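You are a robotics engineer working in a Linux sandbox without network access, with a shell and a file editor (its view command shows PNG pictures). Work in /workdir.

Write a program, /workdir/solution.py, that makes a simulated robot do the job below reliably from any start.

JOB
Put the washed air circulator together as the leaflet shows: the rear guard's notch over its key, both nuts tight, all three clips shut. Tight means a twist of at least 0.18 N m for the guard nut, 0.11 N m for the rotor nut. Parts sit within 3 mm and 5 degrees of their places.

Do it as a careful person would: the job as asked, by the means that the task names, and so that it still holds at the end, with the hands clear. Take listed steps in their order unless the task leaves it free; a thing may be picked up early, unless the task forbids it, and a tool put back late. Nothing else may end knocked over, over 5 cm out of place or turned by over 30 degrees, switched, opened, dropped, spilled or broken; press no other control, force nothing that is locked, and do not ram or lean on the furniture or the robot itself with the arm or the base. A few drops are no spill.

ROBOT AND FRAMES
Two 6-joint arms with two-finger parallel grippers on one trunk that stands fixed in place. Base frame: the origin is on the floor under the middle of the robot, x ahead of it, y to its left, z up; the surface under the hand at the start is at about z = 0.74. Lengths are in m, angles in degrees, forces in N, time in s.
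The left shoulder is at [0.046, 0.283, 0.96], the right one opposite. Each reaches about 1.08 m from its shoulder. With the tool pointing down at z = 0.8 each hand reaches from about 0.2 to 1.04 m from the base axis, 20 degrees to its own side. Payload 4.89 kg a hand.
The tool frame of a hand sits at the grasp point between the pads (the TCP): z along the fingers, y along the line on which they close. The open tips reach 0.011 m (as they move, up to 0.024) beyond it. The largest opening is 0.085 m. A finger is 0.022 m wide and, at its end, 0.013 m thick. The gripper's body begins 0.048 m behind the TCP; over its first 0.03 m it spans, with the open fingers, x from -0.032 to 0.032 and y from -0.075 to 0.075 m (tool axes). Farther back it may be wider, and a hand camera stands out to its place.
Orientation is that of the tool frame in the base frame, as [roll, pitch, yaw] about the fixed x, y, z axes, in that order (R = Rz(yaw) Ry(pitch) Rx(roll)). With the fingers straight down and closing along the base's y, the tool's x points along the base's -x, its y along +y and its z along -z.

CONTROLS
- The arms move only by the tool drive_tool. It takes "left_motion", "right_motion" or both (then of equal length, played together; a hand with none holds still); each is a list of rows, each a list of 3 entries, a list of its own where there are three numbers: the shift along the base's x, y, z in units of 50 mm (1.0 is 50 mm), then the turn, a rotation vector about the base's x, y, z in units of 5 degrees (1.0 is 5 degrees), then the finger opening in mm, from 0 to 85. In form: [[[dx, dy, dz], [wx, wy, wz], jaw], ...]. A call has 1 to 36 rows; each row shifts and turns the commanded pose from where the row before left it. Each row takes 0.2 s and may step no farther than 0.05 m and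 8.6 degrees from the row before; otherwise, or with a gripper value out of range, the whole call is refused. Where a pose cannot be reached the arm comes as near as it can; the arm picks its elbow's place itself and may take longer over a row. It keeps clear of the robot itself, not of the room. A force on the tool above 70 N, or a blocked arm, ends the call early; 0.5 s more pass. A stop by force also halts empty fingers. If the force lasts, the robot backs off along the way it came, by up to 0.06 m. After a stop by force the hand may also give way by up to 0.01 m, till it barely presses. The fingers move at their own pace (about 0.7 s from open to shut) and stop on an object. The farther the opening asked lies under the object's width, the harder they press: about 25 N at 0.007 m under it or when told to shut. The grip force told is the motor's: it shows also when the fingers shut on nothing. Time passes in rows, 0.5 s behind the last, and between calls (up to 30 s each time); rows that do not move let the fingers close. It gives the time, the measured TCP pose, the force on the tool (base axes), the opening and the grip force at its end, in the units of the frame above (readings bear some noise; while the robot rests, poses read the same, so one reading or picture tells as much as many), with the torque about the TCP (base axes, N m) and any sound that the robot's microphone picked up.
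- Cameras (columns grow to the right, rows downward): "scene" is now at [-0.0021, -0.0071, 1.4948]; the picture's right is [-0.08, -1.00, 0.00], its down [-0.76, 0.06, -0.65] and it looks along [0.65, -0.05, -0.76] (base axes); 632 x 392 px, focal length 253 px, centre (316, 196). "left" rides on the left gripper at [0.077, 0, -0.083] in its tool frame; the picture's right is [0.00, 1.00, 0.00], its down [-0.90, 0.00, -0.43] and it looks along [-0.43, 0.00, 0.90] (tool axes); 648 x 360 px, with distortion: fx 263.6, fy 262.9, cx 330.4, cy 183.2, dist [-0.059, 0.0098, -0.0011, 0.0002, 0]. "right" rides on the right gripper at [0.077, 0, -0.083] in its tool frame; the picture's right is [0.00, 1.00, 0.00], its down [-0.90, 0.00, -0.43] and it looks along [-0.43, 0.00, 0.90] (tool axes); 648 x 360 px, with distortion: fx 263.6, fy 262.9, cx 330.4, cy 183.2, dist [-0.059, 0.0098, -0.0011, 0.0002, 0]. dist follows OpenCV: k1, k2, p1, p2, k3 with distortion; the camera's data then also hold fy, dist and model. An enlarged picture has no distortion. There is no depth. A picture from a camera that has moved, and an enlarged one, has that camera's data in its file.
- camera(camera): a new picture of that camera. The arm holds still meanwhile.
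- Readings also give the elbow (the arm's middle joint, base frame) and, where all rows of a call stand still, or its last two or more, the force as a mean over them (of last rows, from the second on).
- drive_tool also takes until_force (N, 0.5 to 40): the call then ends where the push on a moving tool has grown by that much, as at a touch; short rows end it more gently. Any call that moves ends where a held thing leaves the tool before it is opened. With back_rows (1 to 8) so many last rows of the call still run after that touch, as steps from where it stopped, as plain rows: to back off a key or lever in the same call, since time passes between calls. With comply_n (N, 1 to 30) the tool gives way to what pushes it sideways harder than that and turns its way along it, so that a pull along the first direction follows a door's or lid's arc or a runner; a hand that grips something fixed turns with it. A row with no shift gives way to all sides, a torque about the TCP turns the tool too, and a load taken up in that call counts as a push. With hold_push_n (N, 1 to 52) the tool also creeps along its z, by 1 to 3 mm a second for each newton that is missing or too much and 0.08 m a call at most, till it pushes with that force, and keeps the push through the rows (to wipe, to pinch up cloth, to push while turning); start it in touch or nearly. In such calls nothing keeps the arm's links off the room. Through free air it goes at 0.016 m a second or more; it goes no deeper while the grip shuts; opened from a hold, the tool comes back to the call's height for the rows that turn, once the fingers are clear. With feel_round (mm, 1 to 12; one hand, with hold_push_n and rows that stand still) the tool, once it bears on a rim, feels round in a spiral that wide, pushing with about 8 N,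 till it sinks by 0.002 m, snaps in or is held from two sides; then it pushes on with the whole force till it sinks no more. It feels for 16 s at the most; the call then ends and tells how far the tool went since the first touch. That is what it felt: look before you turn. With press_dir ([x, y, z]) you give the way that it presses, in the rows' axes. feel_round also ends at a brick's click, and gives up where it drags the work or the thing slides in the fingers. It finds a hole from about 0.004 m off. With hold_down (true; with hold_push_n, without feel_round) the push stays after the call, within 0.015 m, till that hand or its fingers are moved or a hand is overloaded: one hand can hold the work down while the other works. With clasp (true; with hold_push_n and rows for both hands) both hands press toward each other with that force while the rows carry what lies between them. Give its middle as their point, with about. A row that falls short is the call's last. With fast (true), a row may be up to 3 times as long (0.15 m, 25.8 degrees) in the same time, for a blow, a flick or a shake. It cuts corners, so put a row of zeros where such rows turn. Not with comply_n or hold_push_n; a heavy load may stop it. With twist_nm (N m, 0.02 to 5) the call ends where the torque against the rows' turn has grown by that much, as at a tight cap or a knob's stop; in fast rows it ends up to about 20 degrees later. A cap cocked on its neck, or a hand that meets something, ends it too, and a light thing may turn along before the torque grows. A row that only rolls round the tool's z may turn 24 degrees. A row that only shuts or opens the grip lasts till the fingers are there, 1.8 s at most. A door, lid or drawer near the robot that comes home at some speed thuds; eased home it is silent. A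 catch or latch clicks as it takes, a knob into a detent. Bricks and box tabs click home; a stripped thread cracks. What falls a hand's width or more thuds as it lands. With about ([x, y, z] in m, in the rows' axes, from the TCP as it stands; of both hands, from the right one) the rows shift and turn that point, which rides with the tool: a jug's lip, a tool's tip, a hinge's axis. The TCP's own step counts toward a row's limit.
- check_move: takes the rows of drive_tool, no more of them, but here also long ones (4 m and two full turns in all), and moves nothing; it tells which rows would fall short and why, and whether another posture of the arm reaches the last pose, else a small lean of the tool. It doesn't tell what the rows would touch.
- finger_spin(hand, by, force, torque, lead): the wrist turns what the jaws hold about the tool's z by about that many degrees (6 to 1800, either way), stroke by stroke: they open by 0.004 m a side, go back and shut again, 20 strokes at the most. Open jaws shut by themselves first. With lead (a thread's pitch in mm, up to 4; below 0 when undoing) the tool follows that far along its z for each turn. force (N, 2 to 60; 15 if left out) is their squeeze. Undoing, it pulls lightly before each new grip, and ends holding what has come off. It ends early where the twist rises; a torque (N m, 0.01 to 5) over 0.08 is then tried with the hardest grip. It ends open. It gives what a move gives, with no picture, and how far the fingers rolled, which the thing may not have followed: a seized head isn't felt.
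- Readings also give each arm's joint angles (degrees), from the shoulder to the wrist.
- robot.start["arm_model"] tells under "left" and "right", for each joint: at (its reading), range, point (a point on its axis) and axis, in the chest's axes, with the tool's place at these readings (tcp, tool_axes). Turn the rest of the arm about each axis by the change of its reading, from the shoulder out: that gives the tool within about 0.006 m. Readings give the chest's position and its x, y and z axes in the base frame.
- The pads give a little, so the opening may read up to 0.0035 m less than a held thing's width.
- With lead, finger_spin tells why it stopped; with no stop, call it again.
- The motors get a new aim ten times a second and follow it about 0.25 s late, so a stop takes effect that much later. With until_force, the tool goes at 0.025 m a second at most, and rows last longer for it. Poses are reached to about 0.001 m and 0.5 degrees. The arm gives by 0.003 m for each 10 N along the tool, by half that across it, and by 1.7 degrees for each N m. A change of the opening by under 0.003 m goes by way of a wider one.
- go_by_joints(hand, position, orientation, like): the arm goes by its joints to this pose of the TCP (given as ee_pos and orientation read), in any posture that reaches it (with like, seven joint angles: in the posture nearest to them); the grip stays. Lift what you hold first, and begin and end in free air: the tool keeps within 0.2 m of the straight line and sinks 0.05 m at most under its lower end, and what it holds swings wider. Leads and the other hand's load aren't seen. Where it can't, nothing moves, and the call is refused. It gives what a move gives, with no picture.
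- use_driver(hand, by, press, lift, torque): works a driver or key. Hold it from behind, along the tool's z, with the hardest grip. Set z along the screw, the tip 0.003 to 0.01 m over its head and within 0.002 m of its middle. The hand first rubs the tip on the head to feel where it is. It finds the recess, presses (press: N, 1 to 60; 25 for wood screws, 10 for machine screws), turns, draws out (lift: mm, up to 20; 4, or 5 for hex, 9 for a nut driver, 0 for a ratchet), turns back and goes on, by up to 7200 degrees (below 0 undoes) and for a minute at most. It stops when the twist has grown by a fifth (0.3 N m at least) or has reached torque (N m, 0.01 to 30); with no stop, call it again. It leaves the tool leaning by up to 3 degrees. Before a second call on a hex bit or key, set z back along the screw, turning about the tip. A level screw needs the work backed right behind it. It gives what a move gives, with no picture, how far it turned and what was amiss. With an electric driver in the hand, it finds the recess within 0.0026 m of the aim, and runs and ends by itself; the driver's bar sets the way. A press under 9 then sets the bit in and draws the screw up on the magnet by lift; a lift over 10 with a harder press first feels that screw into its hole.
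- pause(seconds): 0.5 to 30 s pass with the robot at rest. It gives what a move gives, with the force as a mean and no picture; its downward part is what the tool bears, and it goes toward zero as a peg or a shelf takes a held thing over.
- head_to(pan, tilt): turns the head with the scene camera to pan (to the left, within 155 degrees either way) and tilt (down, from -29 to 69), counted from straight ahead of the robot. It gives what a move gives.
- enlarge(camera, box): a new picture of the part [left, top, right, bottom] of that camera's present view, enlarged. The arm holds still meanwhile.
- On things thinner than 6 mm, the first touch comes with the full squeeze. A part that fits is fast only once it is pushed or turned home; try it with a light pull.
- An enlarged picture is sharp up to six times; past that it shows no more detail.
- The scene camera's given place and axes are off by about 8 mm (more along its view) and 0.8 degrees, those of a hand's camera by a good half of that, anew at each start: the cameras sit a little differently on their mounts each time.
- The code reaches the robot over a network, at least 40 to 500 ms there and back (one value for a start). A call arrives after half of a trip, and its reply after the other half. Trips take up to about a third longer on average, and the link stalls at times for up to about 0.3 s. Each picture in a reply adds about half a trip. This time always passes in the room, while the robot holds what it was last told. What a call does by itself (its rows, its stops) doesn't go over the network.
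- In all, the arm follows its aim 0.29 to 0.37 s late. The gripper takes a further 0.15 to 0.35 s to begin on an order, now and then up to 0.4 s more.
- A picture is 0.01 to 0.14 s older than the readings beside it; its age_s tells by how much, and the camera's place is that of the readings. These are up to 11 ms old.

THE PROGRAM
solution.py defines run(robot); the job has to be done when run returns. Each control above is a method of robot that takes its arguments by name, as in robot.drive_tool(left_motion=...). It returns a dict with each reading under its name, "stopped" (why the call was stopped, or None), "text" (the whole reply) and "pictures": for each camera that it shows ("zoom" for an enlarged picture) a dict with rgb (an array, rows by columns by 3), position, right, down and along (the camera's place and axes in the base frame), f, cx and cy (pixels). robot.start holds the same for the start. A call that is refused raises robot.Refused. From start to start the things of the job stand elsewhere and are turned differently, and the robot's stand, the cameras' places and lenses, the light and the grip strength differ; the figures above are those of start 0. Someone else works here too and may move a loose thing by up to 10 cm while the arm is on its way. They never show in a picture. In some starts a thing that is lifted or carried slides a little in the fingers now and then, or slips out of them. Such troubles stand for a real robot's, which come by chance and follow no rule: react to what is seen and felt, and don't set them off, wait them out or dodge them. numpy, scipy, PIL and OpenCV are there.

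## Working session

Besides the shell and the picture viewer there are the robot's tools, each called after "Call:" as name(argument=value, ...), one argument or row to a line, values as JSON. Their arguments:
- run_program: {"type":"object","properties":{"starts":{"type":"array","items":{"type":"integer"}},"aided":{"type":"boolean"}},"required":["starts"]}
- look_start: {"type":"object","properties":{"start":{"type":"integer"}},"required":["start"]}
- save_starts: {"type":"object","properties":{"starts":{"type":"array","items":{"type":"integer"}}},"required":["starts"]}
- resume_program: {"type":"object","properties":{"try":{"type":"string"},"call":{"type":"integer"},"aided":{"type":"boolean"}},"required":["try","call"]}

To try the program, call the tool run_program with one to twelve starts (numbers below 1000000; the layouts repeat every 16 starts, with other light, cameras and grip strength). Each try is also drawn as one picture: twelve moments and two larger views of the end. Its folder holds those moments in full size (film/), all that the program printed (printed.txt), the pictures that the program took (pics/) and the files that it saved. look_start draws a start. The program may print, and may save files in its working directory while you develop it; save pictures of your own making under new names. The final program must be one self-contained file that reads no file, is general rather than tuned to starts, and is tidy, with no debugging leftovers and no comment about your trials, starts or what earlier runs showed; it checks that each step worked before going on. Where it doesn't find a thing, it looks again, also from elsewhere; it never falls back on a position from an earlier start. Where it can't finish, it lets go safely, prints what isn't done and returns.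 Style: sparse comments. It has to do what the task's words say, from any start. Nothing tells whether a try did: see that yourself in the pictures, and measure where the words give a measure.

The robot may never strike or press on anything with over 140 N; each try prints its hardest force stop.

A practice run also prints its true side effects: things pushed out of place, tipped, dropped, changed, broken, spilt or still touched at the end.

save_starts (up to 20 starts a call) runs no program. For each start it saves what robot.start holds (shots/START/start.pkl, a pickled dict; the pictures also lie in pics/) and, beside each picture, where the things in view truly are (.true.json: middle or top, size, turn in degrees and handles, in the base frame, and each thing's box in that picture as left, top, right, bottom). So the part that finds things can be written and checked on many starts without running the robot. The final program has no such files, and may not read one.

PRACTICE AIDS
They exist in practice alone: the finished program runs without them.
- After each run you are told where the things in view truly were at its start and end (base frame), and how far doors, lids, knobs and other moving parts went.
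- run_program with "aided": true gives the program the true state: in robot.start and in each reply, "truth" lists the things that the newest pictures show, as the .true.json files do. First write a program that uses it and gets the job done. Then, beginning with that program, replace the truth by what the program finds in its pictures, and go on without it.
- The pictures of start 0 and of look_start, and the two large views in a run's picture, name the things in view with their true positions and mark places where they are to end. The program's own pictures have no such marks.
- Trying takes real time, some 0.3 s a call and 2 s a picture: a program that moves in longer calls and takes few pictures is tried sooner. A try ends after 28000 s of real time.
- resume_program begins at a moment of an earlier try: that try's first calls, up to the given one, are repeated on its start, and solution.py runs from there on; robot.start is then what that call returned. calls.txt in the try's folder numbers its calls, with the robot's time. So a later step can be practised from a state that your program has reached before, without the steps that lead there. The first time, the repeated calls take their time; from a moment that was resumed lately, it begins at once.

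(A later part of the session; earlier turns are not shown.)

```bash
cd /workdir; for r in 192 200 197; do grep -n "finger_spin\|TORQUE" runs/061_start$r/log.txt | head -22 | cut -d: -f2- | cut -c1-230; echo; done; grep finger_spin runs/061_start192/calls.txt; cat dev/t6.py
```

```text
 100  272.1      > finger_spin {'hand': 'right', 'by': 900, 'lead': 1.5, 'torque': 0.21} None {'fingers rolled': 900.0, 'strokes': 7} z 0.8829 gap 0.0674 F [-0.4, -0.6, -0.2]
 108  351.0      > finger_spin {'hand': 'right', 'by': 900, 'lead': 1.5, 'torque': 0.21} None {'fingers rolled': 900.0, 'strokes': 7} z 0.8793 gap 0.067 F [-0.1, -0.8, 1.2]
 116  401.7      > finger_spin {'hand': 'right', 'by': 900, 'lead': 1.5, 'torque': 0.21} the twist at the wrist rose to the torque asked for {'fingers rolled': 375.0, 'strokes': 5} z 0.8764 gap 0.0669 F [0.5, 0.0, -0.2]
 120  405.0 #### TORQUE guard nut variant 0 after tighten (-97.0, -163.0)
 133  421.1 #### TORQUE open -0.015 yaw 9.9 F [-0.2 -0.1  0.1] (-97.0, -163.0)
 141  428.7 #### TORQUE grip +0.023 yaw 9.7 F [ 0.3 -1.1  0.9] (-97.0, -163.0)
 149  435.4 #### TORQUE step 1 +0.142 yaw 8.9 F [-0.2  0.2  2.8] (-97.0, -163.0)
 157  442.2 #### TORQUE step 1 +0.152 yaw 8.1 F [-0.1 -0.1  2.9] (-98.0, -163.0)
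 165  448.9 #### TORQUE step 1.5 +0.160 yaw 6.3 F [-0.2  0.1  2.9] (-100.0, -163.0)
 173  455.7 #### TORQUE step 2 +0.163 yaw 4.4 F [ 0.1 -0.1  2.9] (-101.0, -163.0)
 181  462.4 #### TORQUE step 3 +0.162 yaw 1.3 F [-0.2  0.1 -0.1] (-104.0, -163.0)
 189  469.2 #### TORQUE step 3 +0.045 yaw -1.7 F [-0.5 -0.3  0.1] (-106.0, -163.0)
 197  476.0 #### TORQUE step 3 +0.032 yaw -4.8 F [-0.2  0.1  0. ] (-106.0, -163.0)
 205  482.8 #### TORQUE step -2 -0.137 yaw -2.9 F [-0.1 -0.1  0. ] (-104.0, -163.0)
 213  489.5 #### TORQUE step -2 -0.072 yaw -1.1 F [ 0.  -0.7 -0. ] (-103.0, -163.0)
 221  496.3 #### TORQUE step -3 -0.117 yaw 1.8 F [-0.4  0.2  0.1] (-100.0, -163.0)
 229  503.0 #### TORQUE step -3 +0.018 yaw 4.9 F [-0.3  0.  -0.4] (-97.0, -163.0)
 237  527.6      > finger_spin {'hand': 'right', 'by': 900, 'lead': 1.5, 'torque': 0.21} the twist at the wrist rose to the torque asked for {'fingers rolled': 0.0, 'strokes': 2} z 0.8745 gap 0.0683 F [-0.7, 0.1, 1.3]
 241  530.4 #### TORQUE again (-106.0, -163.0)
 285  679.3      > finger_spin {'hand': 'right', 'by': 900, 'lead': 1.25, 'torque': 0.15} None {'fingers rolled': 900.0, 'strokes': 7} z 0.9313 gap 0.0407 F [-0.3, -1.0, 0.0]
 293  755.6      > finger_spin {'hand': 'right', 'by': 900, 'lead': 1.25, 'torque': 0.15} None {'fingers rolled': 900.0, 'strokes': 7} z 0.9277 gap 0.0401 F [0.0, 0.6, 0.1]
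 301  802.7      > finger_spin {'hand': 'right', 'by': 900, 'lead': 1.25, 'torque': 0.15} the twist at the wrist rose to the torque asked for {'fingers rolled': 350.0, 'strokes': 5} z 0.9245 gap 0.0407 F [-0.1, -0.6, 0.3]

 135  347.2      > finger_spin {'hand': 'left', 'by': 900, 'lead': 1.5, 'torque': 0.21} None {'fingers rolled': 900.0, 'strokes': 7} z 0.8806 gap 0.0679 F [1.2, -0.1, 1.1]
 143  424.2      > finger_spin {'hand': 'left', 'by': 900, 'lead': 1.5, 'torque': 0.21} None {'fingers rolled': 900.0, 'strokes': 7} z 0.8805 gap 0.068 F [0.4, 0.7, 0.5]
 151  473.6      > finger_spin {'hand': 'left', 'by': 900, 'lead': 1.5, 'torque': 0.21} the twist at the wrist rose to the torque asked for {'fingers rolled': 361.0, 'strokes': 5} z 0.8758 gap 0.0677 F [-0.1, -0.7, -0.4]
 155  476.5 #### TORQUE guard nut variant 1 after tighten (-114.0, -65.0)
 160  497.0      > finger_spin {'hand': 'left', 'by': 60, 'lead': 1.5, 'torque': 0.21} the twist at the wrist rose to the torque asked for {'fingers rolled': 1.0, 'strokes': 2} z 0.8782 gap 0.0686 F [-0.8, -0.3, 0.1]
 161  497.0 #### TORQUE respin (-119.0, -65.0)
 162  510.2      > finger_spin {'hand': 'left', 'by': 60, 'lead': 1.5, 'torque': 0.21} the twist at the wrist rose to the torque asked for {'fingers rolled': 1.0, 'strokes': 2} z 0.8783 gap 0.0667 F [0.0, -0.2, 0.1]
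 163  510.2 #### TORQUE respin (-125.0, -66.0)
 179  528.0 #### TORQUE open -0.000 yaw -4.9 F [-0.  -0.1  0.1] (-125.0, -66.0)
 187  535.4 #### TORQUE grip +0.023 yaw -4.8 F [2.6 3.4 0.3] (-125.0, -66.0)
 195  542.0 #### TORQUE step 1 +0.072 yaw -6.0 F [ 4. -0. -0.] (-126.0, -67.0)
 203  548.7 #### TORQUE step 1 +0.080 yaw -6.9 F [ 2.9 -2.6  0.1] (-127.0, -68.0)
 211  555.3 #### TORQUE step 1.5 +0.038 yaw -8.4 F [-2.4 -3.1  0.1] (-128.0, -69.0)
 219  561.9 #### TORQUE step 2 +0.045 yaw -10.3 F [-0.2 -0.7 -0.4] (-130.0, -70.0)
 227  568.6 #### TORQUE step 3 +0.078 yaw -13.5 F [1.1 0.4 0.5] (-133.0, -72.0)
 235  576.0 #### TORQUE step 3 +0.078 yaw -16.5 F [ 0.4 -0.8 -2. ] (-136.0, -74.0)
 243  583.0 #### TORQUE step 3 +0.015 yaw -19.5 F [ 1.  -0.  -2.2] (-139.0, -77.0)
 251  589.7 #### TORQUE step -2 +0.013 yaw -17.4 F [ 1.1  0.7 -2.1] (-137.0, -75.0)
 259  596.3 #### TORQUE step -2 +0.050 yaw -15.6 F [ 0.6 -0.6  0.1] (-135.0, -74.0)
 267  602.9 #### TORQUE step -3 +0.010 yaw -12.5 F [ 0.9  0.4 -0.3] (-132.0, -72.0)
 275  609.5 #### TORQUE step -3 +0.013 yaw -9.5 F [-0.5 -0.5 -2.1] (-130.0, -70.0)
 283  634.0      > finger_spin {'hand': 'left', 'by': 900, 'lead': 1.5, 'torque': 0.21} the twist at the wrist rose to the torque asked for {'fingers rolled': 1.0, 'strokes': 2} z 0.8769 gap 0.0666 F [-0.2, -0.4, -0.1]

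  98  289.0      > finger_spin {'hand': 'right', 'by': 900, 'lead': 1.5, 'torque': 0.21} None {'fingers rolled': 900.0, 'strokes': 7} z 0.8821 gap 0.0678 F [0.5, -1.2, 0.7]
 106  367.8      > finger_spin {'hand': 'right', 'by': 900, 'lead': 1.5, 'torque': 0.21} None {'fingers rolled': 900.0, 'strokes': 7} z 0.8774 gap 0.0682 F [0.1, 0.1, 0.6]
 114  418.8      > finger_spin {'hand': 'right', 'by': 900, 'lead': 1.5, 'torque': 0.21} the twist at the wrist rose to the torque asked for {'fingers rolled': 358.0, 'strokes': 5} z 0.8744 gap 0.068 F [-0.5, 0.3, 0.3]
 118  422.9 #### TORQUE guard nut variant 1 after tighten (-51.0, -99.0)
 123  445.8      > finger_spin {'hand': 'right', 'by': 60, 'lead': 1.5, 'torque': 0.21} the twist at the wrist rose to the torque asked for {'fingers rolled': 0.0, 'strokes': 2} z 0.8753 gap 0.068 F [0.4, -0.4, -0.2]
 124  445.8 #### TORQUE respin (-61.0, -99.0)
 125  459.8      > finger_spin {'hand': 'right', 'by': 60, 'lead': 1.5, 'torque': 0.21} the twist at the wrist rose to the torque asked for {'fingers rolled': 0.0, 'strokes': 2} z 0.8751 gap 0.0667 F [-0.5, 0.7, 0.1]
 126  459.8 #### TORQUE respin (-65.0, -100.0)
 142  481.4 #### TORQUE open +0.002 yaw -0.1 F [0.1 0.1 0.1] (-65.0, -100.0)
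 150  491.0 #### TORQUE grip -0.145 yaw -0.4 F [1.8 3.  1.6] (-64.0, -100.0)
 158  499.7 #### TORQUE step 1 -0.112 yaw -1.1 F [-1.6  2.8  2.4] (-64.0, -100.0)
 166  508.2 #### TORQUE step 1 -0.067 yaw -2.3 F [-0.7  0.   0.6] (-64.0, -100.0)
 174  516.8 #### TORQUE step 1.5 +0.057 yaw -3.3 F [-0.1 -0.1  0.1] (-64.0, -100.0)
 182  525.4 #### TORQUE step 2 +0.102 yaw -5.4 F [-0.   0.1  0.2] (-65.0, -100.0)
 190  534.0 #### TORQUE step 3 +0.142 yaw -8.1 F [ 0.4 -0.4  0.1] (-67.0, -100.0)
 198  542.6 #### TORQUE step 3 +0.165 yaw -11.1 F [ 0.4 -1.1  0.3] (-70.0, -101.0)
 206  551.2 #### TORQUE step 3 +0.258 yaw -14.2 F [ 0.3 -0.2  0.1] (-71.0, -102.0)
 214  560.7 #### TORQUE step -2 +0.142 yaw -12.4 F [-0.1 -0.5 -0.3] (-71.0, -102.0)
 222  569.3 #### TORQUE step -2 -0.073 yaw -10.7 F [ 0.3 -0.6 -0. ] (-71.0, -102.0)
 230  578.8 #### TORQUE step -3 -0.135 yaw -7.7 F [-0.2  0.1 -0.1] (-69.0, -102.0)
 238  587.3 #### TORQUE step -3 -0.120 yaw -4.9 F [ 0.2  0.7 -0.1] (-66.0, -101.0)
 246  613.3      > finger_spin {'hand': 'right', 'by': 900, 'lead': 1.5, 'torque': 0.21} the twist at the wrist rose to the torque asked for {'fingers rolled': 0.0, 'strokes': 2} z 0.8751 gap 0.0678 F [-0.6, -0.5, 0.1]

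100 272.1 s finger_spin
108 351.0 s finger_spin
116 401.7 s finger_spin
237 527.6 s finger_spin
285 679.3 s finger_spin
293 755.6 s finger_spin
301 802.7 s finger_spin
import sys,re;sys.argv=sys.argv[:1]
exec(open('dev/g.py').read())
for name,i in (('guard nut',7),('rotor nut',10)):
  for d in sorted(glob.glob('runs/060_*')+glob.glob('runs/044_*')):
    run=d[5:]
    if not os.path.exists(d+'/gauges.pkl'):continue
    L=open(d+'/log.txt').read().split('\n')
    s=[k for k,l in enumerate(L) if f'===== {i} ' in l]
    if not s:continue
    e=[k for k,l in enumerate(L) if k>s[0] and 'spin_nut True' in l]
    if not e:continue
    n0,n1=int(L[s[0]].split()[0]),int(L[e[0]].split()[0])
    G=[g for g in gauges(run) if n0<=g['n']<=n1 and name in g['T'] and 'circulator motor' in g['T']]
    rel=[g['T'][name]['yaw']-g['T']['circulator motor']['yaw'] for g in G]
    sp=[re.search(r"rolled': ([0-9.]+), 'strokes': (\d+)",l).groups() for l in L[s[0]:e[0]] if 'rolled' in l]
    tq=[l[l.index('['):] for l in L if 'TORQUE '+name in l]
    print(run,name,[int((rel[0]-r)%360) for r in rel[1::2]],'motor',wrap(G[-1]['T']['circulator motor']['yaw']-G[0]['T']['circulator motor']['yaw']),sp[-1],np.mean(eval(tq[0])[4:]).round(2) if tq else '')
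```

```bash
cd /workdir; cat > dev/x1.py <<'E'
import numpy as np
H='right'
def run(robot):
    def rows(dz,d,jaw,n=1):return {H+'_motion':[[[0,0,dz/50/n],[0,0,-d/5/n],jaw]]*n}
    def state(tag,jaw,first=None):
        R=[robot.drive_tool(**rows(0,0,jaw)) for _ in range(5)]
        t=[r[H+'_ft_torque'][2] for r in R];F=np.mean([r[H+'_force'] for r in R],0).round(1)
        T={x['name']:x for x in robot.camera(camera=H)['truth']}
        n,m,g=(T[k]['yaw'] for k in('guard nut','circulator motor','rear wire guard'))
        print(tag,'first',first and first[H+'_ft_torque'][2],f'mean {np.mean(t):+.3f}','hand',R[-1][H+'_orientation'][2],'nut',n,'motor',m,'guard',g,'rel',(m-n)%360,'F',F,'gap',R[-1][H+'_finger_gap'],R[-1][H+'_grasp_force'],first and (first.get('heard'),first['stopped']))
    print(robot.start['text'])
    state('open',63)
    state('grip',0,robot.drive_tool(**rows(0,0,0)))
    state('press',0,robot.drive_tool(**rows(-3,0,0,2)))
    for d in [1]*4+[2]*4+[4]*12:
        state(f'step {d}',0,robot.drive_tool(**rows(0,d,0,2)))
    for d in [-2]*3+[-6]*14:
        state(f'step {d}',0,robot.drive_tool(**rows(0,d,0,2)))
E
cp dev/x1.py solution.py
```

```text
(no output)
```

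Call:
resume_program(
  try="runs/061_start192",
  call=116,
  aided=true,
)

```text
start 192: the program ran to its end; ended at 647 s after 279 calls; force stops 0; side effects: deskfan rear is still touched; deskfan nut is still touched; picture: runs/062_start192/film.png
truly, at the start (base frame, m): circulator motor middle [0.736, -0.174, 0.824], turned -160.0 degrees; rear wire guard middle [0.466, -0.124, 0.761], turned -14.0 degrees; rotor middle [0.948, 0.027, 0.754], turned 51.0 degrees; front wire guard middle [1.011, -0.184, 0.769], turned 89.0 degrees; guard nut middle [0.807, 0.096, 0.748], turned -70.0 degrees; rotor nut middle [0.786, 0.001, 0.751], turned 145.0 degrees; right guard clip middle [0.567, -0.104, 0.777], turned to -0.0 degrees (shut 90.0, open 0.0); lower guard clip middle [0.437, -0.237, 0.777], turned to -0.0 degrees (shut 90.0, open 0.0); leaflet middle [0.795, 0.26, 0.873], turned 0.0 degrees; left guard clip middle [0.386, -0.058, 0.777], turned to -0.0 degrees (shut 90.0, open 0.0)
truly, at the end (base frame, m): circulator motor middle [0.736, -0.174, 0.824], turned -160.0 degrees; rear wire guard middle [0.738, -0.182, 0.866], turned -160.0 degrees; rotor middle [0.948, 0.027, 0.754], turned 51.0 degrees; front wire guard middle [1.011, -0.184, 0.769], turned 89.0 degrees; guard nut middle [0.736, -0.174, 0.856], turned -94.0 degrees; rotor nut middle [0.786, 0.001, 0.751], turned 145.0 degrees; left guard clip middle [0.841, -0.192, 0.882], turned to -0.0 degrees (shut 90.0, open 0.0); lower guard clip middle [0.698, -0.072, 0.882], turned to -0.0 degrees (shut 90.0, open 0.0); right guard clip middle [0.666, -0.256, 0.882], turned to -0.0 degrees (shut 90.0, open 0.0); leaflet middle [0.795, 0.26, 0.873], turned 0.0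 degrees
truly, parts that move: right guard clip turns from 90 (shut) to 0 (open) degrees: -0 at the start, -0 to -0 on the way, -0 at the end; lower guard clip turns from 90 (shut) to 0 (open) degrees: -0 at the start, -0 to -0 on the way, -0 at the end; left guard clip turns from 90 (shut) to 0 (open) degrees: -0 at the start, -0 to -0 on the way, -0 at the end
 1.8] gap 0.0459 32.0 (None, None)
step 4 first 0.3 mean +0.060 hand 116.1 nut -132.0 motor -180.0 guard -179.0 rel 312.0 F [-2.8 -3.   1. ] gap 0.0457 32.0 (None, None)
step -2 first -0.33 mean -0.246 hand 118.0 nut -131.0 motor -179.0 guard -178.0 rel 312.0 F [-0.5 -3.4  0.6] gap 0.0457 31.9 (None, None)
step -2 first -0.52 mean -0.304 hand 119.8 nut -131.0 motor -178.0 guard -178.0 rel 313.0 F [-0.7 -3.1  1.2] gap 0.0457 31.9 (None, None)
step -2 first -0.47 mean -0.206 hand 122.0 nut -130.0 motor -178.0 guard -178.0 rel 312.0 F [0.7 0.8 0.2] gap 0.046 32.0 (None, None)
step -6 first -0.41 mean -0.092 hand 128.1 nut -129.0 motor -177.0 guard -177.0 rel 312.0 F [3.2 1.7 0.5] gap 0.046 31.8 (None, None)
step -6 first -0.23 mean -0.042 hand 134.3 nut -129.0 motor -177.0 guard -177.0 rel 312.0 F [0.4 0.5 3.7] gap 0.0454 31.9 (None, None)
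step -6 first -0.39 mean -0.098 hand 140.3 nut -129.0 motor -177.0 guard -177.0 rel 312.0 F [0.8 1.2 1.2] gap 0.0444 31.2 (None, None)
step -6 first -0.3 mean -0.048 hand 145.9 nut -125.0 motor -173.0 guard -173.0 rel 312.0 F [ 1.  -1.9  0.9] gap 0.0444 31.4 (None, None)
step -6 first -0.11 mean -0.246 hand 151.9 nut -120.0 motor -169.0 guard -168.0 rel 311.0 F [0.3 0.2 3.2] gap 0.045 31.7 (None, None)
step -6 first -0.66 mean -0.448 hand 157.8 nut -116.0 motor -165.0 guard -165.0 rel 311.0 F [-3.7 -1.1  4.6] gap 0.045 31.7 (None, None)
step -6 first -0.38 mean -0.248 hand 163.8 nut -112.0 motor -162.0 guard -162.0 rel 310.0 F [-1.3 -3.2  2.7] gap 0.0456 32.4 (None, None)
step -6 first -0.53 mean -0.282 hand 169.9 nut -111.0 motor -162.0 guard -162.0 rel 309.0 F [-3.  -1.   2.6] gap 0.0461 31.9 (None, None)
step -6 first -0.46 mean -0.200 hand 176.0 nut -110.0 motor -162.0 guard -162.0 rel 308.0 F [-0.5 -0.2  0.4] gap 0.0461 31.5 (None, None)
step -6 first -0.31 mean -0.038 hand -177.8 nut -110.0 motor -162.0 guard -162.0 rel 308.0 F [-1.3 -3.4  0.6] gap 0.0455 32.1 (None, None)
step -6 first -0.18 mean -0.032 hand -171.5 nut -110.0 motor -162.0 guard -161.0 rel 308.0 F [-0.2 -4.1  0.9] gap 0.0448 32.0 (None, None)
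step -6 first -0.41 mean -0.026 hand -165.8 nut -105.0 motor -161.0 guard -161.0 rel 304.0 F [-0.3 -3.   2.4] gap 0.0446 31.8 (None, None)
step -6 first -0.48 mean -0.026 hand -159.8 nut -100.0 motor -160.0 guard -160.0 rel 300.0 F [-0.6 -0.5  2.3] gap 0.0446 31.3 (None, None)
step -6 first -0.16 mean -0.152 hand -153.8 nut -94.0 motor -160.0 guard -160.0 rel 294.0 F [ 0.8 -1.9  2.9] gap 0.0446 31.1 (None, None)
```

```bash
cd /workdir; cut -c1-200 runs/062_start192/printed.txt | head -60
```

```text
clock: 412.4
left_ee_pos: [0.4198, 0.4192, 1.1801]
left_orientation: [-180.0, -0.1, -179.6]
left_force: [-0.6, -0.2, -1.3]
left_mean force: [-0.05, 0.0, -0.22]
left_ft_torque: [0.03, 0.02, 0.0]
left_finger_gap: 0.0853
left_grasp_force: 0.1
left_joint angles: [-21.7, -21.0, 0.0, 101.3, 80.3, 90.0, -21.3]
left_elbow: [-0.0787, 0.3587, 1.3538]
right_ee_pos: [0.7358, -0.1736, 0.8736]
right_orientation: [179.7, -1.2, 176.1]
right_force: [-0.9, 0.2, -0.7]
right_mean force: [0.12, 0.04, 0.11]
right_ft_torque: [0.03, 0.02, 0.03]
right_finger_gap: 0.0668
right_grasp_force: 0.0
right_joint angles: [9.1, 38.0, 0.0, 79.0, 115.8, 89.5, 13.0]
right_elbow: [0.3179, -0.3742, 1.2975]
chest position: [-0.0, 0.0001, 0.9599]
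chest axes: [[1.0, 0.0, 0.0], [0.0, 1.0, 0.0], [0.0, 0.0, 1.0]]
head pan, tilt: [-0.5, 51.3]
fingers rolled: 350.0
strokes: 5
stopped: the twist at the wrist rose to the torque asked for
open first None mean -0.010 hand 176.1 nut -95.0 motor -160.0 guard -160.0 rel 295.0 F [ 0.2 -0.  -0.2] gap 0.0638 0.1 None
grip first -0.1 mean -0.014 hand 176.1 nut -95.0 motor -160.0 guard -160.0 rel 295.0 F [-0.5  0.6  0.5] gap 0.0446 31.7 (None, None)
press first 0.09 mean -0.058 hand 176.0 nut -95.0 motor -160.0 guard -160.0 rel 295.0 F [-1.9 -0.   5.8] gap 0.0446 31.4 (None, None)
step 1 first 0.11 mean +0.106 hand 175.5 nut -95.0 motor -160.0 guard -160.0 rel 295.0 F [-1.7 -0.9  5.8] gap 0.0446 31.2 (None, None)
step 1 first 0.23 mean +0.138 hand 174.7 nut -96.0 motor -160.0 guard -160.0 rel 296.0 F [-1.4 -0.1  5.6] gap 0.0446 31.9 (None, None)
step 1 first 0.16 mean +0.136 hand 173.5 nut -97.0 motor -161.0 guard -160.0 rel 296.0 F [-2.  -0.5  5.7] gap 0.0446 31.3 (None, None)
step 1 first 0.31 mean +0.124 hand 172.6 nut -98.0 motor -161.0 guard -160.0 rel 297.0 F [-1.1 -0.6  3.8] gap 0.0446 31.5 (None, None)
step 2 first 0.32 mean +0.156 hand 170.5 nut -99.0 motor -161.0 guard -160.0 rel 298.0 F [-1.1 -0.9  3.8] gap 0.0446 32.0 (None, None)
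step 2 first 0.39 mean +0.128 hand 168.6 nut -101.0 motor -161.0 guard -160.0 rel 300.0 F [-0.8 -0.7  4.7] gap 0.0446 31.6 (None, None)
step 2 first 0.41 mean +0.188 hand 166.5 nut -103.0 motor -161.0 guard -160.0 rel 302.0 F [-0.9 -0.6  4.9] gap 0.0446 31.2 (None, None)
step 2 first 0.4 mean +0.218 hand 164.7 nut -104.0 motor -161.0 guard -160.0 rel 303.0 F [-0.5 -0.3  4.7] gap 0.0446 31.9 (None, None)
step 4 first 0.5 mean +0.272 hand 160.6 nut -108.0 motor -161.0 guard -160.0 rel 307.0 F [-0.1 -0.5  4.9] gap 0.0446 31.3 (None, None)
step 4 first 0.58 mean +0.156 hand 156.7 nut -112.0 motor -162.0 guard -161.0 rel 310.0 F [-1.6 -4.   2.6] gap 0.0446 31.5 (None, None)
step 4 first 0.09 mean +0.032 hand 152.7 nut -115.0 motor -165.0 guard -164.0 rel 310.0 F [-1.6 -0.1  4.4] gap 0.0446 31.7 (None, None)
step 4 first 0.42 mean +0.366 hand 149.0 nut -119.0 motor -168.0 guard -167.0 rel 311.0 F [-0.2  0.1  0.1] gap 0.0446 32.1 (None, None)
step 4 first 0.66 mean +0.496 hand 144.9 nut -121.0 motor -170.0 guard -170.0 rel 311.0 F [-0.1 -0.6  2. ] gap 0.0454 31.8 (None, None)
step 4 first 0.41 mean +0.358 hand 140.7 nut -124.0 motor -173.0 guard -172.0 rel 311.0 F [ 0.4 -0.4  0.1] gap 0.0454 31.7 (None, None)
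step 4 first 0.49 mean +0.246 hand 136.7 nut -127.0 motor -175.0 guard -175.0 rel 312.0 F [-1.   0.2  0.8] gap 0.0459 31.7 (None, None)
step 4 first 0.49 mean +0.248 hand 132.8 nut -129.0 motor -177.0 guard -176.0 rel 312.0 F [-1.3 -0.5  0.8] gap 0.0459 31.7 (None, None)
step 4 first 0.42 mean +0.244 hand 128.7 nut -131.0 motor -179.0 guard -178.0 rel 312.0 F [-0.3  1.   0.1] gap 0.0459 32.0 (None, None)
step 4 first 0.53 mean +0.262 hand 124.4 nut -132.0 motor -180.0 guard -179.0 rel 312.0 F [ 0.7 -0.9  1.2] gap 0.0459 31.9 (None, None)
step 4 first 0.39 mean +0.168 hand 120.4 nut -132.0 motor -180.0 guard -179.0 rel 312.0 F [-0.7  0.6  1.8] gap 0.0459 32.0 (None, None)
step 4 first 0.3 mean +0.060 hand 116.1 nut -132.0 motor -180.0 guard -179.0 rel 312.0 F [-2.8 -3.   1. ] gap 0.0457 32.0 (None, None)
step -2 first -0.33 mean -0.246 hand 118.0 nut -131.0 motor -179.0 guard -178.0 rel 312.0 F [-0.5 -3.4  0.6] gap 0.0457 31.9 (None, None)
step -2 first -0.52 mean -0.304 hand 119.8 nut -131.0 motor -178.0 guard -178.0 rel 313.0 F [-0.7 -3.1  1.2] gap 0.0457 31.9 (None, None)
step -2 first -0.47 mean -0.206 hand 122.0 nut -130.0 motor -178.0 guard -178.0 rel 312.0 F [0.7 0.8 0.2] gap 0.046 32.0 (None, None)
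step -6 first -0.41 mean -0.092 hand 128.1 nut -129.0 motor -177.0 guard -177.0 rel 312.0 F [3.2 1.7 0.5] gap 0.046 31.8 (None, None)
step -6 first -0.23 mean -0.042 hand 134.3 nut -129.0 motor -177.0 guard -177.0 rel 312.0 F [0.4 0.5 3.7] gap 0.0454 31.9 (None, None)
step -6 first -0.39 mean -0.098 hand 140.3 nut -129.0 motor -177.0 guard -177.0 rel 312.0 F [0.8 1.2 1.2] gap 0.0444 31.2 (None, None)
step -6 first -0.3 mean -0.048 hand 145.9 nut -125.0 motor -173.0 guard -173.0 rel 312.0 F [ 1.  -1.9  0.9] gap 0.0444 31.4 (None, None)
step -6 first -0.11 mean -0.246 hand 151.9 nut -120.0 motor -169.0 guard -168.0 rel 311.0 F [0.3 0.2 3.2] gap 0.045 31.7 (None, None)
step -6 first -0.66 mean -0.448 hand 157.8 nut -116.0 motor -165.0 guard -165.0 rel 311.0 F [-3.7 -1.1  4.6] gap 0.045 31.7 (None, None)
step -6 first -0.38 mean -0.248 hand 163.8 nut -112.0 motor -162.0 guard -162.0 rel 310.0 F [-1.3 -3.2  2.7] gap 0.0456 32.4 (None, None)
step -6 first -0.53 mean -0.282 hand 169.9 nut -111.0 motor -162.0 guard -162.0 rel 309.0 F [-3.  -1.   2.6] gap 0.0461 31.9 (None, None)
step -6 first -0.46 mean -0.200 hand 176.0 nut -110.0 motor -162.0 guard -162.0 rel 308.0 F [-0.5 -0.2  0.4] gap 0.0461 31.5 (None, None)
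```

```bash
cd /workdir; cat > dev/x2.py <<'E'
import numpy as np
H='right'
def run(robot):
    def rows(dz,d,jaw,n=1):return {H+'_motion':[[[0,0,dz/50/n],[0,0,-d/5/n],jaw]]*n}
    def state(tag,first):
        R=[robot.drive_tool(**rows(0,0,0)) for _ in range(2)]
        t=[r[H+'_ft_torque'][2] for r in [first]+R]
        T={x['name']:x for x in robot.camera(camera=H)['truth']}
        n,m=(T[k]['yaw'] for k in('guard nut','circulator motor'))
        print(tag,t,'clock',first['clock'],'hand',first[H+'_orientation'][2],R[-1][H+'_orientation'][2],'z',first[H+'_ee_pos'][2],'nut',n,'motor',m,'rel',(m-n)%360,'F',first[H+'_force'],'gap',R[-1][H+'_finger_gap'],str(first['stopped'])[:110])
        return np.mean(t[1:])
    now=state('grip',robot.drive_tool(**rows(0,0,0)))
    for target in [.21]*3+[.3]*3+[.4]*3:
        now=state(f'to {target}',robot.drive_tool(**rows(0,16,0,20),hold_push_n=8,press_dir=[0,0,-1],twist_nm=max(target-now,.04)))
E
cp dev/x2.py solution.py
```

```text
(no output)
```

Call:
resume_program(
  try="runs/061_start192",
  call=116,
  aided=true,
)

```text
start 192: the program ran to its end; ended at 449 s after 40 calls; force stops 0; side effects: deskfan nut is still touched; picture: runs/063_start192/film.png
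truly, at the start (base frame, m): circulator motor middle [0.736, -0.174, 0.824], turned -160.0 degrees; rear wire guard middle [0.466, -0.124, 0.761], turned -14.0 degrees; rotor middle [0.948, 0.027, 0.754], turned 51.0 degrees; front wire guard middle [1.011, -0.184, 0.769], turned 89.0 degrees; guard nut middle [0.807, 0.096, 0.748], turned -70.0 degrees; rotor nut middle [0.786, 0.001, 0.751], turned 145.0 degrees; right guard clip middle [0.567, -0.104, 0.777], turned to -0.0 degrees (shut 90.0, open 0.0); lower guard clip middle [0.437, -0.237, 0.777], turned to -0.0 degrees (shut 90.0, open 0.0); leaflet middle [0.795, 0.26, 0.873], turned 0.0 degrees; left guard clip middle [0.386, -0.058, 0.777], turned to -0.0 degrees (shut 90.0, open 0.0)
truly, at the end (base frame, m): circulator motor middle [0.736, -0.174, 0.825], turned -159.0 degrees; rear wire guard middle [0.738, -0.182, 0.866], turned -159.0 degrees; rotor middle [0.948, 0.027, 0.754], turned 51.0 degrees; front wire guard middle [1.011, -0.184, 0.769], turned 89.0 degrees; guard nut middle [0.736, -0.174, 0.856], turned -105.0 degrees; rotor nut middle [0.786, 0.001, 0.751], turned 145.0 degrees; left guard clip middle [0.841, -0.19, 0.882], turned to -0.0 degrees (shut 90.0, open 0.0); right guard clip middle [0.667, -0.257, 0.882], turned to -0.0 degrees (shut 90.0, open 0.0); lower guard clip middle [0.696, -0.073, 0.882], turned to -0.0 degrees (shut 90.0, open 0.0); leaflet middle [0.795, 0.26, 0.873], turned 0.0 degrees
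truly, parts that move: right guard clip turns from 90 (shut) to 0 (open) degrees: -0 at the start, -0 to -0 on the way, -0 at the end; lower guard clip turns from 90 (shut) to 0 (open) degrees: -0 at the start, -0 to -0 on the way, -0 at the end; left guard clip turns from 90 (shut) to 0 (open) degrees: -0 at the start, -0 to -0 on the way, -0 at the end
grip [-0.04, -0.01, -0.03] clock 414.6 hand 176.1 176.1 z 0.8737 nut -95.0 motor -160.0 rel 295.0 F [0.0, 0.2, -0.4] gap 0.0446 None
to 0.21 [-0.25, -0.17, 0.01] clock 417.7 hand 175.1 175.5 z 0.8737 nut -95.0 motor -160.0 rel 295.0 F [1.1, -2.8, 0.9] gap 0.0446 stopped in row 4 (right hand): the torque grew by the amount asked; the commanded pose is now the measured one
to 0.21 [0.0, -0.16, -0.22] clock 421.0 hand 174.4 174.6 z 0.8736 nut -96.0 motor -160.0 rel 296.0 F [-0.6, 1.3, 1.8] gap 0.0446 stopped in row 4 (right hand): the torque grew by the amount asked; the commanded pose is now the measured one
to 0.21 [-0.03, -0.19, -0.02] clock 427.3 hand 168.3 168.4 z 0.8735 nut -102.0 motor -160.0 rel 302.0 F [1.6, 2.0, 1.4] gap 0.0446 stopped in row 10 (right hand): the torque grew by the amount asked; the commanded pose is now the measured on
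to 0.3 [-0.19, -0.25, -0.11] clock 430.5 hand 167.4 167.7 z 0.8734 nut -103.0 motor -160.0 rel 303.0 F [1.8, -0.8, 1.0] gap 0.0446 stopped in row 4 (right hand): the torque grew by the amount asked; the commanded pose is now the measured one
to 0.3 [-0.15, -0.1, 0.09] clock 434.2 hand 166.1 166.1 z 0.8732 nut -104.0 motor -160.0 rel 304.0 F [-1.4, -0.8, 1.5] gap 0.0446 stopped in row 5 (right hand): the torque grew by the amount asked; the commanded pose is now the measured one
to 0.3 [0.04, 0.06, 0.02] clock 437.2 hand 165.6 165.8 z 0.8731 nut -104.0 motor -160.0 rel 304.0 F [2.8, 1.0, 0.4] gap 0.0446 stopped in row 3 (right hand): the torque grew by the amount asked; the commanded pose is now the measured one
to 0.4 [0.06, 0.03, 0.06] clock 440.4 hand 165.3 165.6 z 0.8729 nut -104.0 motor -160.0 rel 304.0 F [2.4, 1.2, 0.0] gap 0.0446 stopped in row 4 (right hand): the torque grew by the amount asked; the commanded pose is now the measured one
to 0.4 [-0.4, -0.02, 0.02] clock 443.5 hand 164.8 165.2 z 0.8727 nut -105.0 motor -160.0 rel 305.0 F [-0.1, -1.8, 0.7] gap 0.0446 stopped in row 4 (right hand): the torque grew by the amount asked; the commanded pose is now the measured one
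to 0.4 [-0.19, 0.1, 0.12] clock 446.7 hand 164.6 165.0 z 0.8726 nut -105.0 motor -159.0 rel 306.0 F [0.7, -0.8, 2.1] gap 0.0446 stopped in row 4 (right hand): the torque grew by the amount asked; the commanded pose is now the measured one
```

```bash
cd /workdir; cut -c1-260 runs/063_start192/printed.txt
```

```text
grip [-0.04, -0.01, -0.03] clock 414.6 hand 176.1 176.1 z 0.8737 nut -95.0 motor -160.0 rel 295.0 F [0.0, 0.2, -0.4] gap 0.0446 None
to 0.21 [-0.25, -0.17, 0.01] clock 417.7 hand 175.1 175.5 z 0.8737 nut -95.0 motor -160.0 rel 295.0 F [1.1, -2.8, 0.9] gap 0.0446 stopped in row 4 (right hand): the torque grew by the amount asked; the commanded pose is now the measured one
to 0.21 [0.0, -0.16, -0.22] clock 421.0 hand 174.4 174.6 z 0.8736 nut -96.0 motor -160.0 rel 296.0 F [-0.6, 1.3, 1.8] gap 0.0446 stopped in row 4 (right hand): the torque grew by the amount asked; the commanded pose is now the measured one
to 0.21 [-0.03, -0.19, -0.02] clock 427.3 hand 168.3 168.4 z 0.8735 nut -102.0 motor -160.0 rel 302.0 F [1.6, 2.0, 1.4] gap 0.0446 stopped in row 10 (right hand): the torque grew by the amount asked; the commanded pose is now the measured on
to 0.3 [-0.19, -0.25, -0.11] clock 430.5 hand 167.4 167.7 z 0.8734 nut -103.0 motor -160.0 rel 303.0 F [1.8, -0.8, 1.0] gap 0.0446 stopped in row 4 (right hand): the torque grew by the amount asked; the commanded pose is now the measured one
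to 0.3 [-0.15, -0.1, 0.09] clock 434.2 hand 166.1 166.1 z 0.8732 nut -104.0 motor -160.0 rel 304.0 F [-1.4, -0.8, 1.5] gap 0.0446 stopped in row 5 (right hand): the torque grew by the amount asked; the commanded pose is now the measured one
to 0.3 [0.04, 0.06, 0.02] clock 437.2 hand 165.6 165.8 z 0.8731 nut -104.0 motor -160.0 rel 304.0 F [2.8, 1.0, 0.4] gap 0.0446 stopped in row 3 (right hand): the torque grew by the amount asked; the commanded pose is now the measured one
to 0.4 [0.06, 0.03, 0.06] clock 440.4 hand 165.3 165.6 z 0.8729 nut -104.0 motor -160.0 rel 304.0 F [2.4, 1.2, 0.0] gap 0.0446 stopped in row 4 (right hand): the torque grew by the amount asked; the commanded pose is now the measured one
to 0.4 [-0.4, -0.02, 0.02] clock 443.5 hand 164.8 165.2 z 0.8727 nut -105.0 motor -160.0 rel 305.0 F [-0.1, -1.8, 0.7] gap 0.0446 stopped in row 4 (right hand): the torque grew by the amount asked; the commanded pose is now the measured one
to 0.4 [-0.19, 0.1, 0.12] clock 446.7 hand 164.6 165.0 z 0.8726 nut -105.0 motor -159.0 rel 306.0 F [0.7, -0.8, 2.1] gap 0.0446 stopped in row 4 (right hand): the torque grew by the amount asked; the commanded pose is now the measured one
```

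```bash
cd /workdir; cat > dev/x3.py <<'E'
import numpy as np
H='right'
def run(robot):
    def rows(dz,d,jaw,n=1):return {H+'_motion':[[[0,0,dz/50/n],[0,0,-d/5/n],jaw]]*n}
    def state(tag,first):
        R=[robot.pause(seconds=.5) for _ in range(7)]
        t=[r[H+'_ft_torque'][2] for r in [first]+R]
        T={x['name']:x for x in robot.camera(camera=H)['truth']}
        n,m=(T[k]['yaw'] for k in('guard nut','circulator motor'))
        print(tag,t,'clock',first['clock'],'hand',R[-1][H+'_orientation'][2],'z',R[-1][H+'_ee_pos'][2],'nut',n,'motor',m,'rel',(m-n)%360-295,'F',R[-1][H+'_mean force'] if H+'_mean force' in R[-1] else R[-1][H+'_force'],'gap',R[-1][H+'_finger_gap'],str(first['stopped'])[:50],first.get('heard'))
    state('grip',robot.drive_tool(**rows(0,0,0)))
    for d in [0]+[3]*8:
        state(f'by {d}',robot.drive_tool(**rows(0,d,0,3),hold_push_n=10,press_dir=[0,0,-1],hold_down=True))
    robot.drive_tool(**rows(0,0,63));robot.drive_tool(**rows(20,0,63,2))
    T={x['name']:x for x in robot.camera(camera=H)['truth']}
    print([(T[k]['yaw'],T[k]['centre']) for k in('guard nut','circulator motor','rear wire guard')])
E
cp dev/x3.py solution.py
```

```text
(no output)
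```

Call:
resume_program(
  try="runs/061_start192",
  call=116,
  aided=true,
)

```text
start 192: the program ran to its end; ended at 503 s after 93 calls; force stops 0; side effects: none; picture: runs/064_start192/film.png
truly, at the start (base frame, m): circulator motor middle [0.736, -0.174, 0.824], turned -160.0 degrees; rear wire guard middle [0.466, -0.124, 0.761], turned -14.0 degrees; rotor middle [0.948, 0.027, 0.754], turned 51.0 degrees; front wire guard middle [1.011, -0.184, 0.769], turned 89.0 degrees; guard nut middle [0.807, 0.096, 0.748], turned -70.0 degrees; rotor nut middle [0.786, 0.001, 0.751], turned 145.0 degrees; right guard clip middle [0.567, -0.104, 0.777], turned to -0.0 degrees (shut 90.0, open 0.0); lower guard clip middle [0.437, -0.237, 0.777], turned to -0.0 degrees (shut 90.0, open 0.0); leaflet middle [0.795, 0.26, 0.873], turned 0.0 degrees; left guard clip middle [0.386, -0.058, 0.777], turned to -0.0 degrees (shut 90.0, open 0.0)
truly, at the end (base frame, m): circulator motor middle [0.735, -0.173, 0.824], turned -162.0 degrees; rear wire guard middle [0.737, -0.182, 0.866], turned -161.0 degrees; rotor middle [0.948, 0.027, 0.754], turned 51.0 degrees; front wire guard middle [1.011, -0.184, 0.769], turned 89.0 degrees; guard nut middle [0.735, -0.173, 0.856], turned -111.0 degrees; rotor nut middle [0.786, 0.001, 0.751], turned 145.0 degrees; left guard clip middle [0.84, -0.194, 0.882], turned to -0.0 degrees (shut 90.0, open 0.0); right guard clip middle [0.663, -0.254, 0.882], turned to -0.0 degrees (shut 90.0, open 0.0); lower guard clip middle [0.7, -0.071, 0.882], turned to -0.0 degrees (shut 90.0, open 0.0); leaflet middle [0.795, 0.26, 0.873], turned 0.0 degrees
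truly, parts that move: right guard clip turns from 90 (shut) to 0 (open) degrees: -0 at the start, -0 to -0 on the way, -0 at the end; lower guard clip turns from 90 (shut) to 0 (open) degrees: -0 at the start, -0 to -0 on the way, -0 at the end; left guard clip turns from 90 (shut) to 0 (open) degrees: -0 at the start, -0 to -0 on the way, -0 at the end
grip [-0.04, 0.0, -0.02, -0.08, -0.13, 0.11, 0.09, -0.11] clock 414.6 hand 176.1 z 0.8737 nut -95.0 motor -160.0 rel 0.0 F [-0.01, -0.2, 0.42] gap 0.0446 None None
by 0 [0.09, 0.1, 0.02, -0.05, 0.07, 0.05, 0.06, -0.02] clock 423.3 hand 176.1 z 0.8735 nut -95.0 motor -160.0 rel 0.0 F [-2.73, -0.66, 9.63] gap 0.0446 None None
by 3 [0.28, 0.23, 0.23, 0.19, 0.05, 0.13, 0.11, 0.06] clock 432.1 hand 173.4 z 0.8732 nut -97.0 motor -160.0 rel 2.0 F [-2.98, -0.76, 9.53] gap 0.0446 None None
by 3 [0.27, 0.23, 0.26, 0.11, 0.03, 0.12, -0.05, -0.05] clock 440.8 hand 170.3 z 0.8725 nut -100.0 motor -160.0 rel 5.0 F [-2.82, -0.63, 9.93] gap 0.0446 None None
by 3 [0.35, 0.31, 0.25, 0.13, 0.05, -0.01, 0.0, 0.12] clock 449.5 hand 167.6 z 0.872 nut -102.0 motor -161.0 rel 6.0 F [-2.47, -0.73, 9.7] gap 0.0446 None None
by 3 [0.49, 0.23, 0.26, 0.14, 0.02, 0.21, 0.15, 0.03] clock 458.2 hand 164.7 z 0.8714 nut -105.0 motor -161.0 rel 9.0 F [-2.62, -0.8, 9.76] gap 0.0446 None None
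by 3 [0.51, 0.42, 0.5, 0.25, 0.28, 0.3, 0.01, 0.21] clock 466.9 hand 161.6 z 0.871 nut -107.0 motor -161.0 rel 11.0 F [-2.82, -0.82, 9.59] gap 0.0446 None None
by 3 [0.87, 0.78, 0.38, 0.51, 0.36, 0.45, 0.52, 0.24] clock 475.6 hand 159.2 z 0.8709 nut -109.0 motor -161.0 rel 13.0 F [-1.74, -0.24, 9.59] gap 0.0448 None None
by 3 [0.86, 0.81, 0.64, 0.56, 0.7, 0.51, 0.38, 0.3] clock 484.3 hand 155.9 z 0.8709 nut -110.0 motor -161.0 rel 14.0 F [0.2, -2.64, 9.5] gap 0.0454 None None
by 3 [0.78, 0.76, 0.47, 0.57, 0.44, 0.34, 0.32, 0.42] clock 493.0 hand 153.0 z 0.8707 nut -111.0 motor -162.0 rel 14.0 F [1.53, -3.13, 9.2] gap 0.0454 None None
[(-111.0, [0.735, -0.173, 0.856]), (-162.0, [0.735, -0.173, 0.824]), (-161.0, [0.737, -0.182, 0.866])]
```

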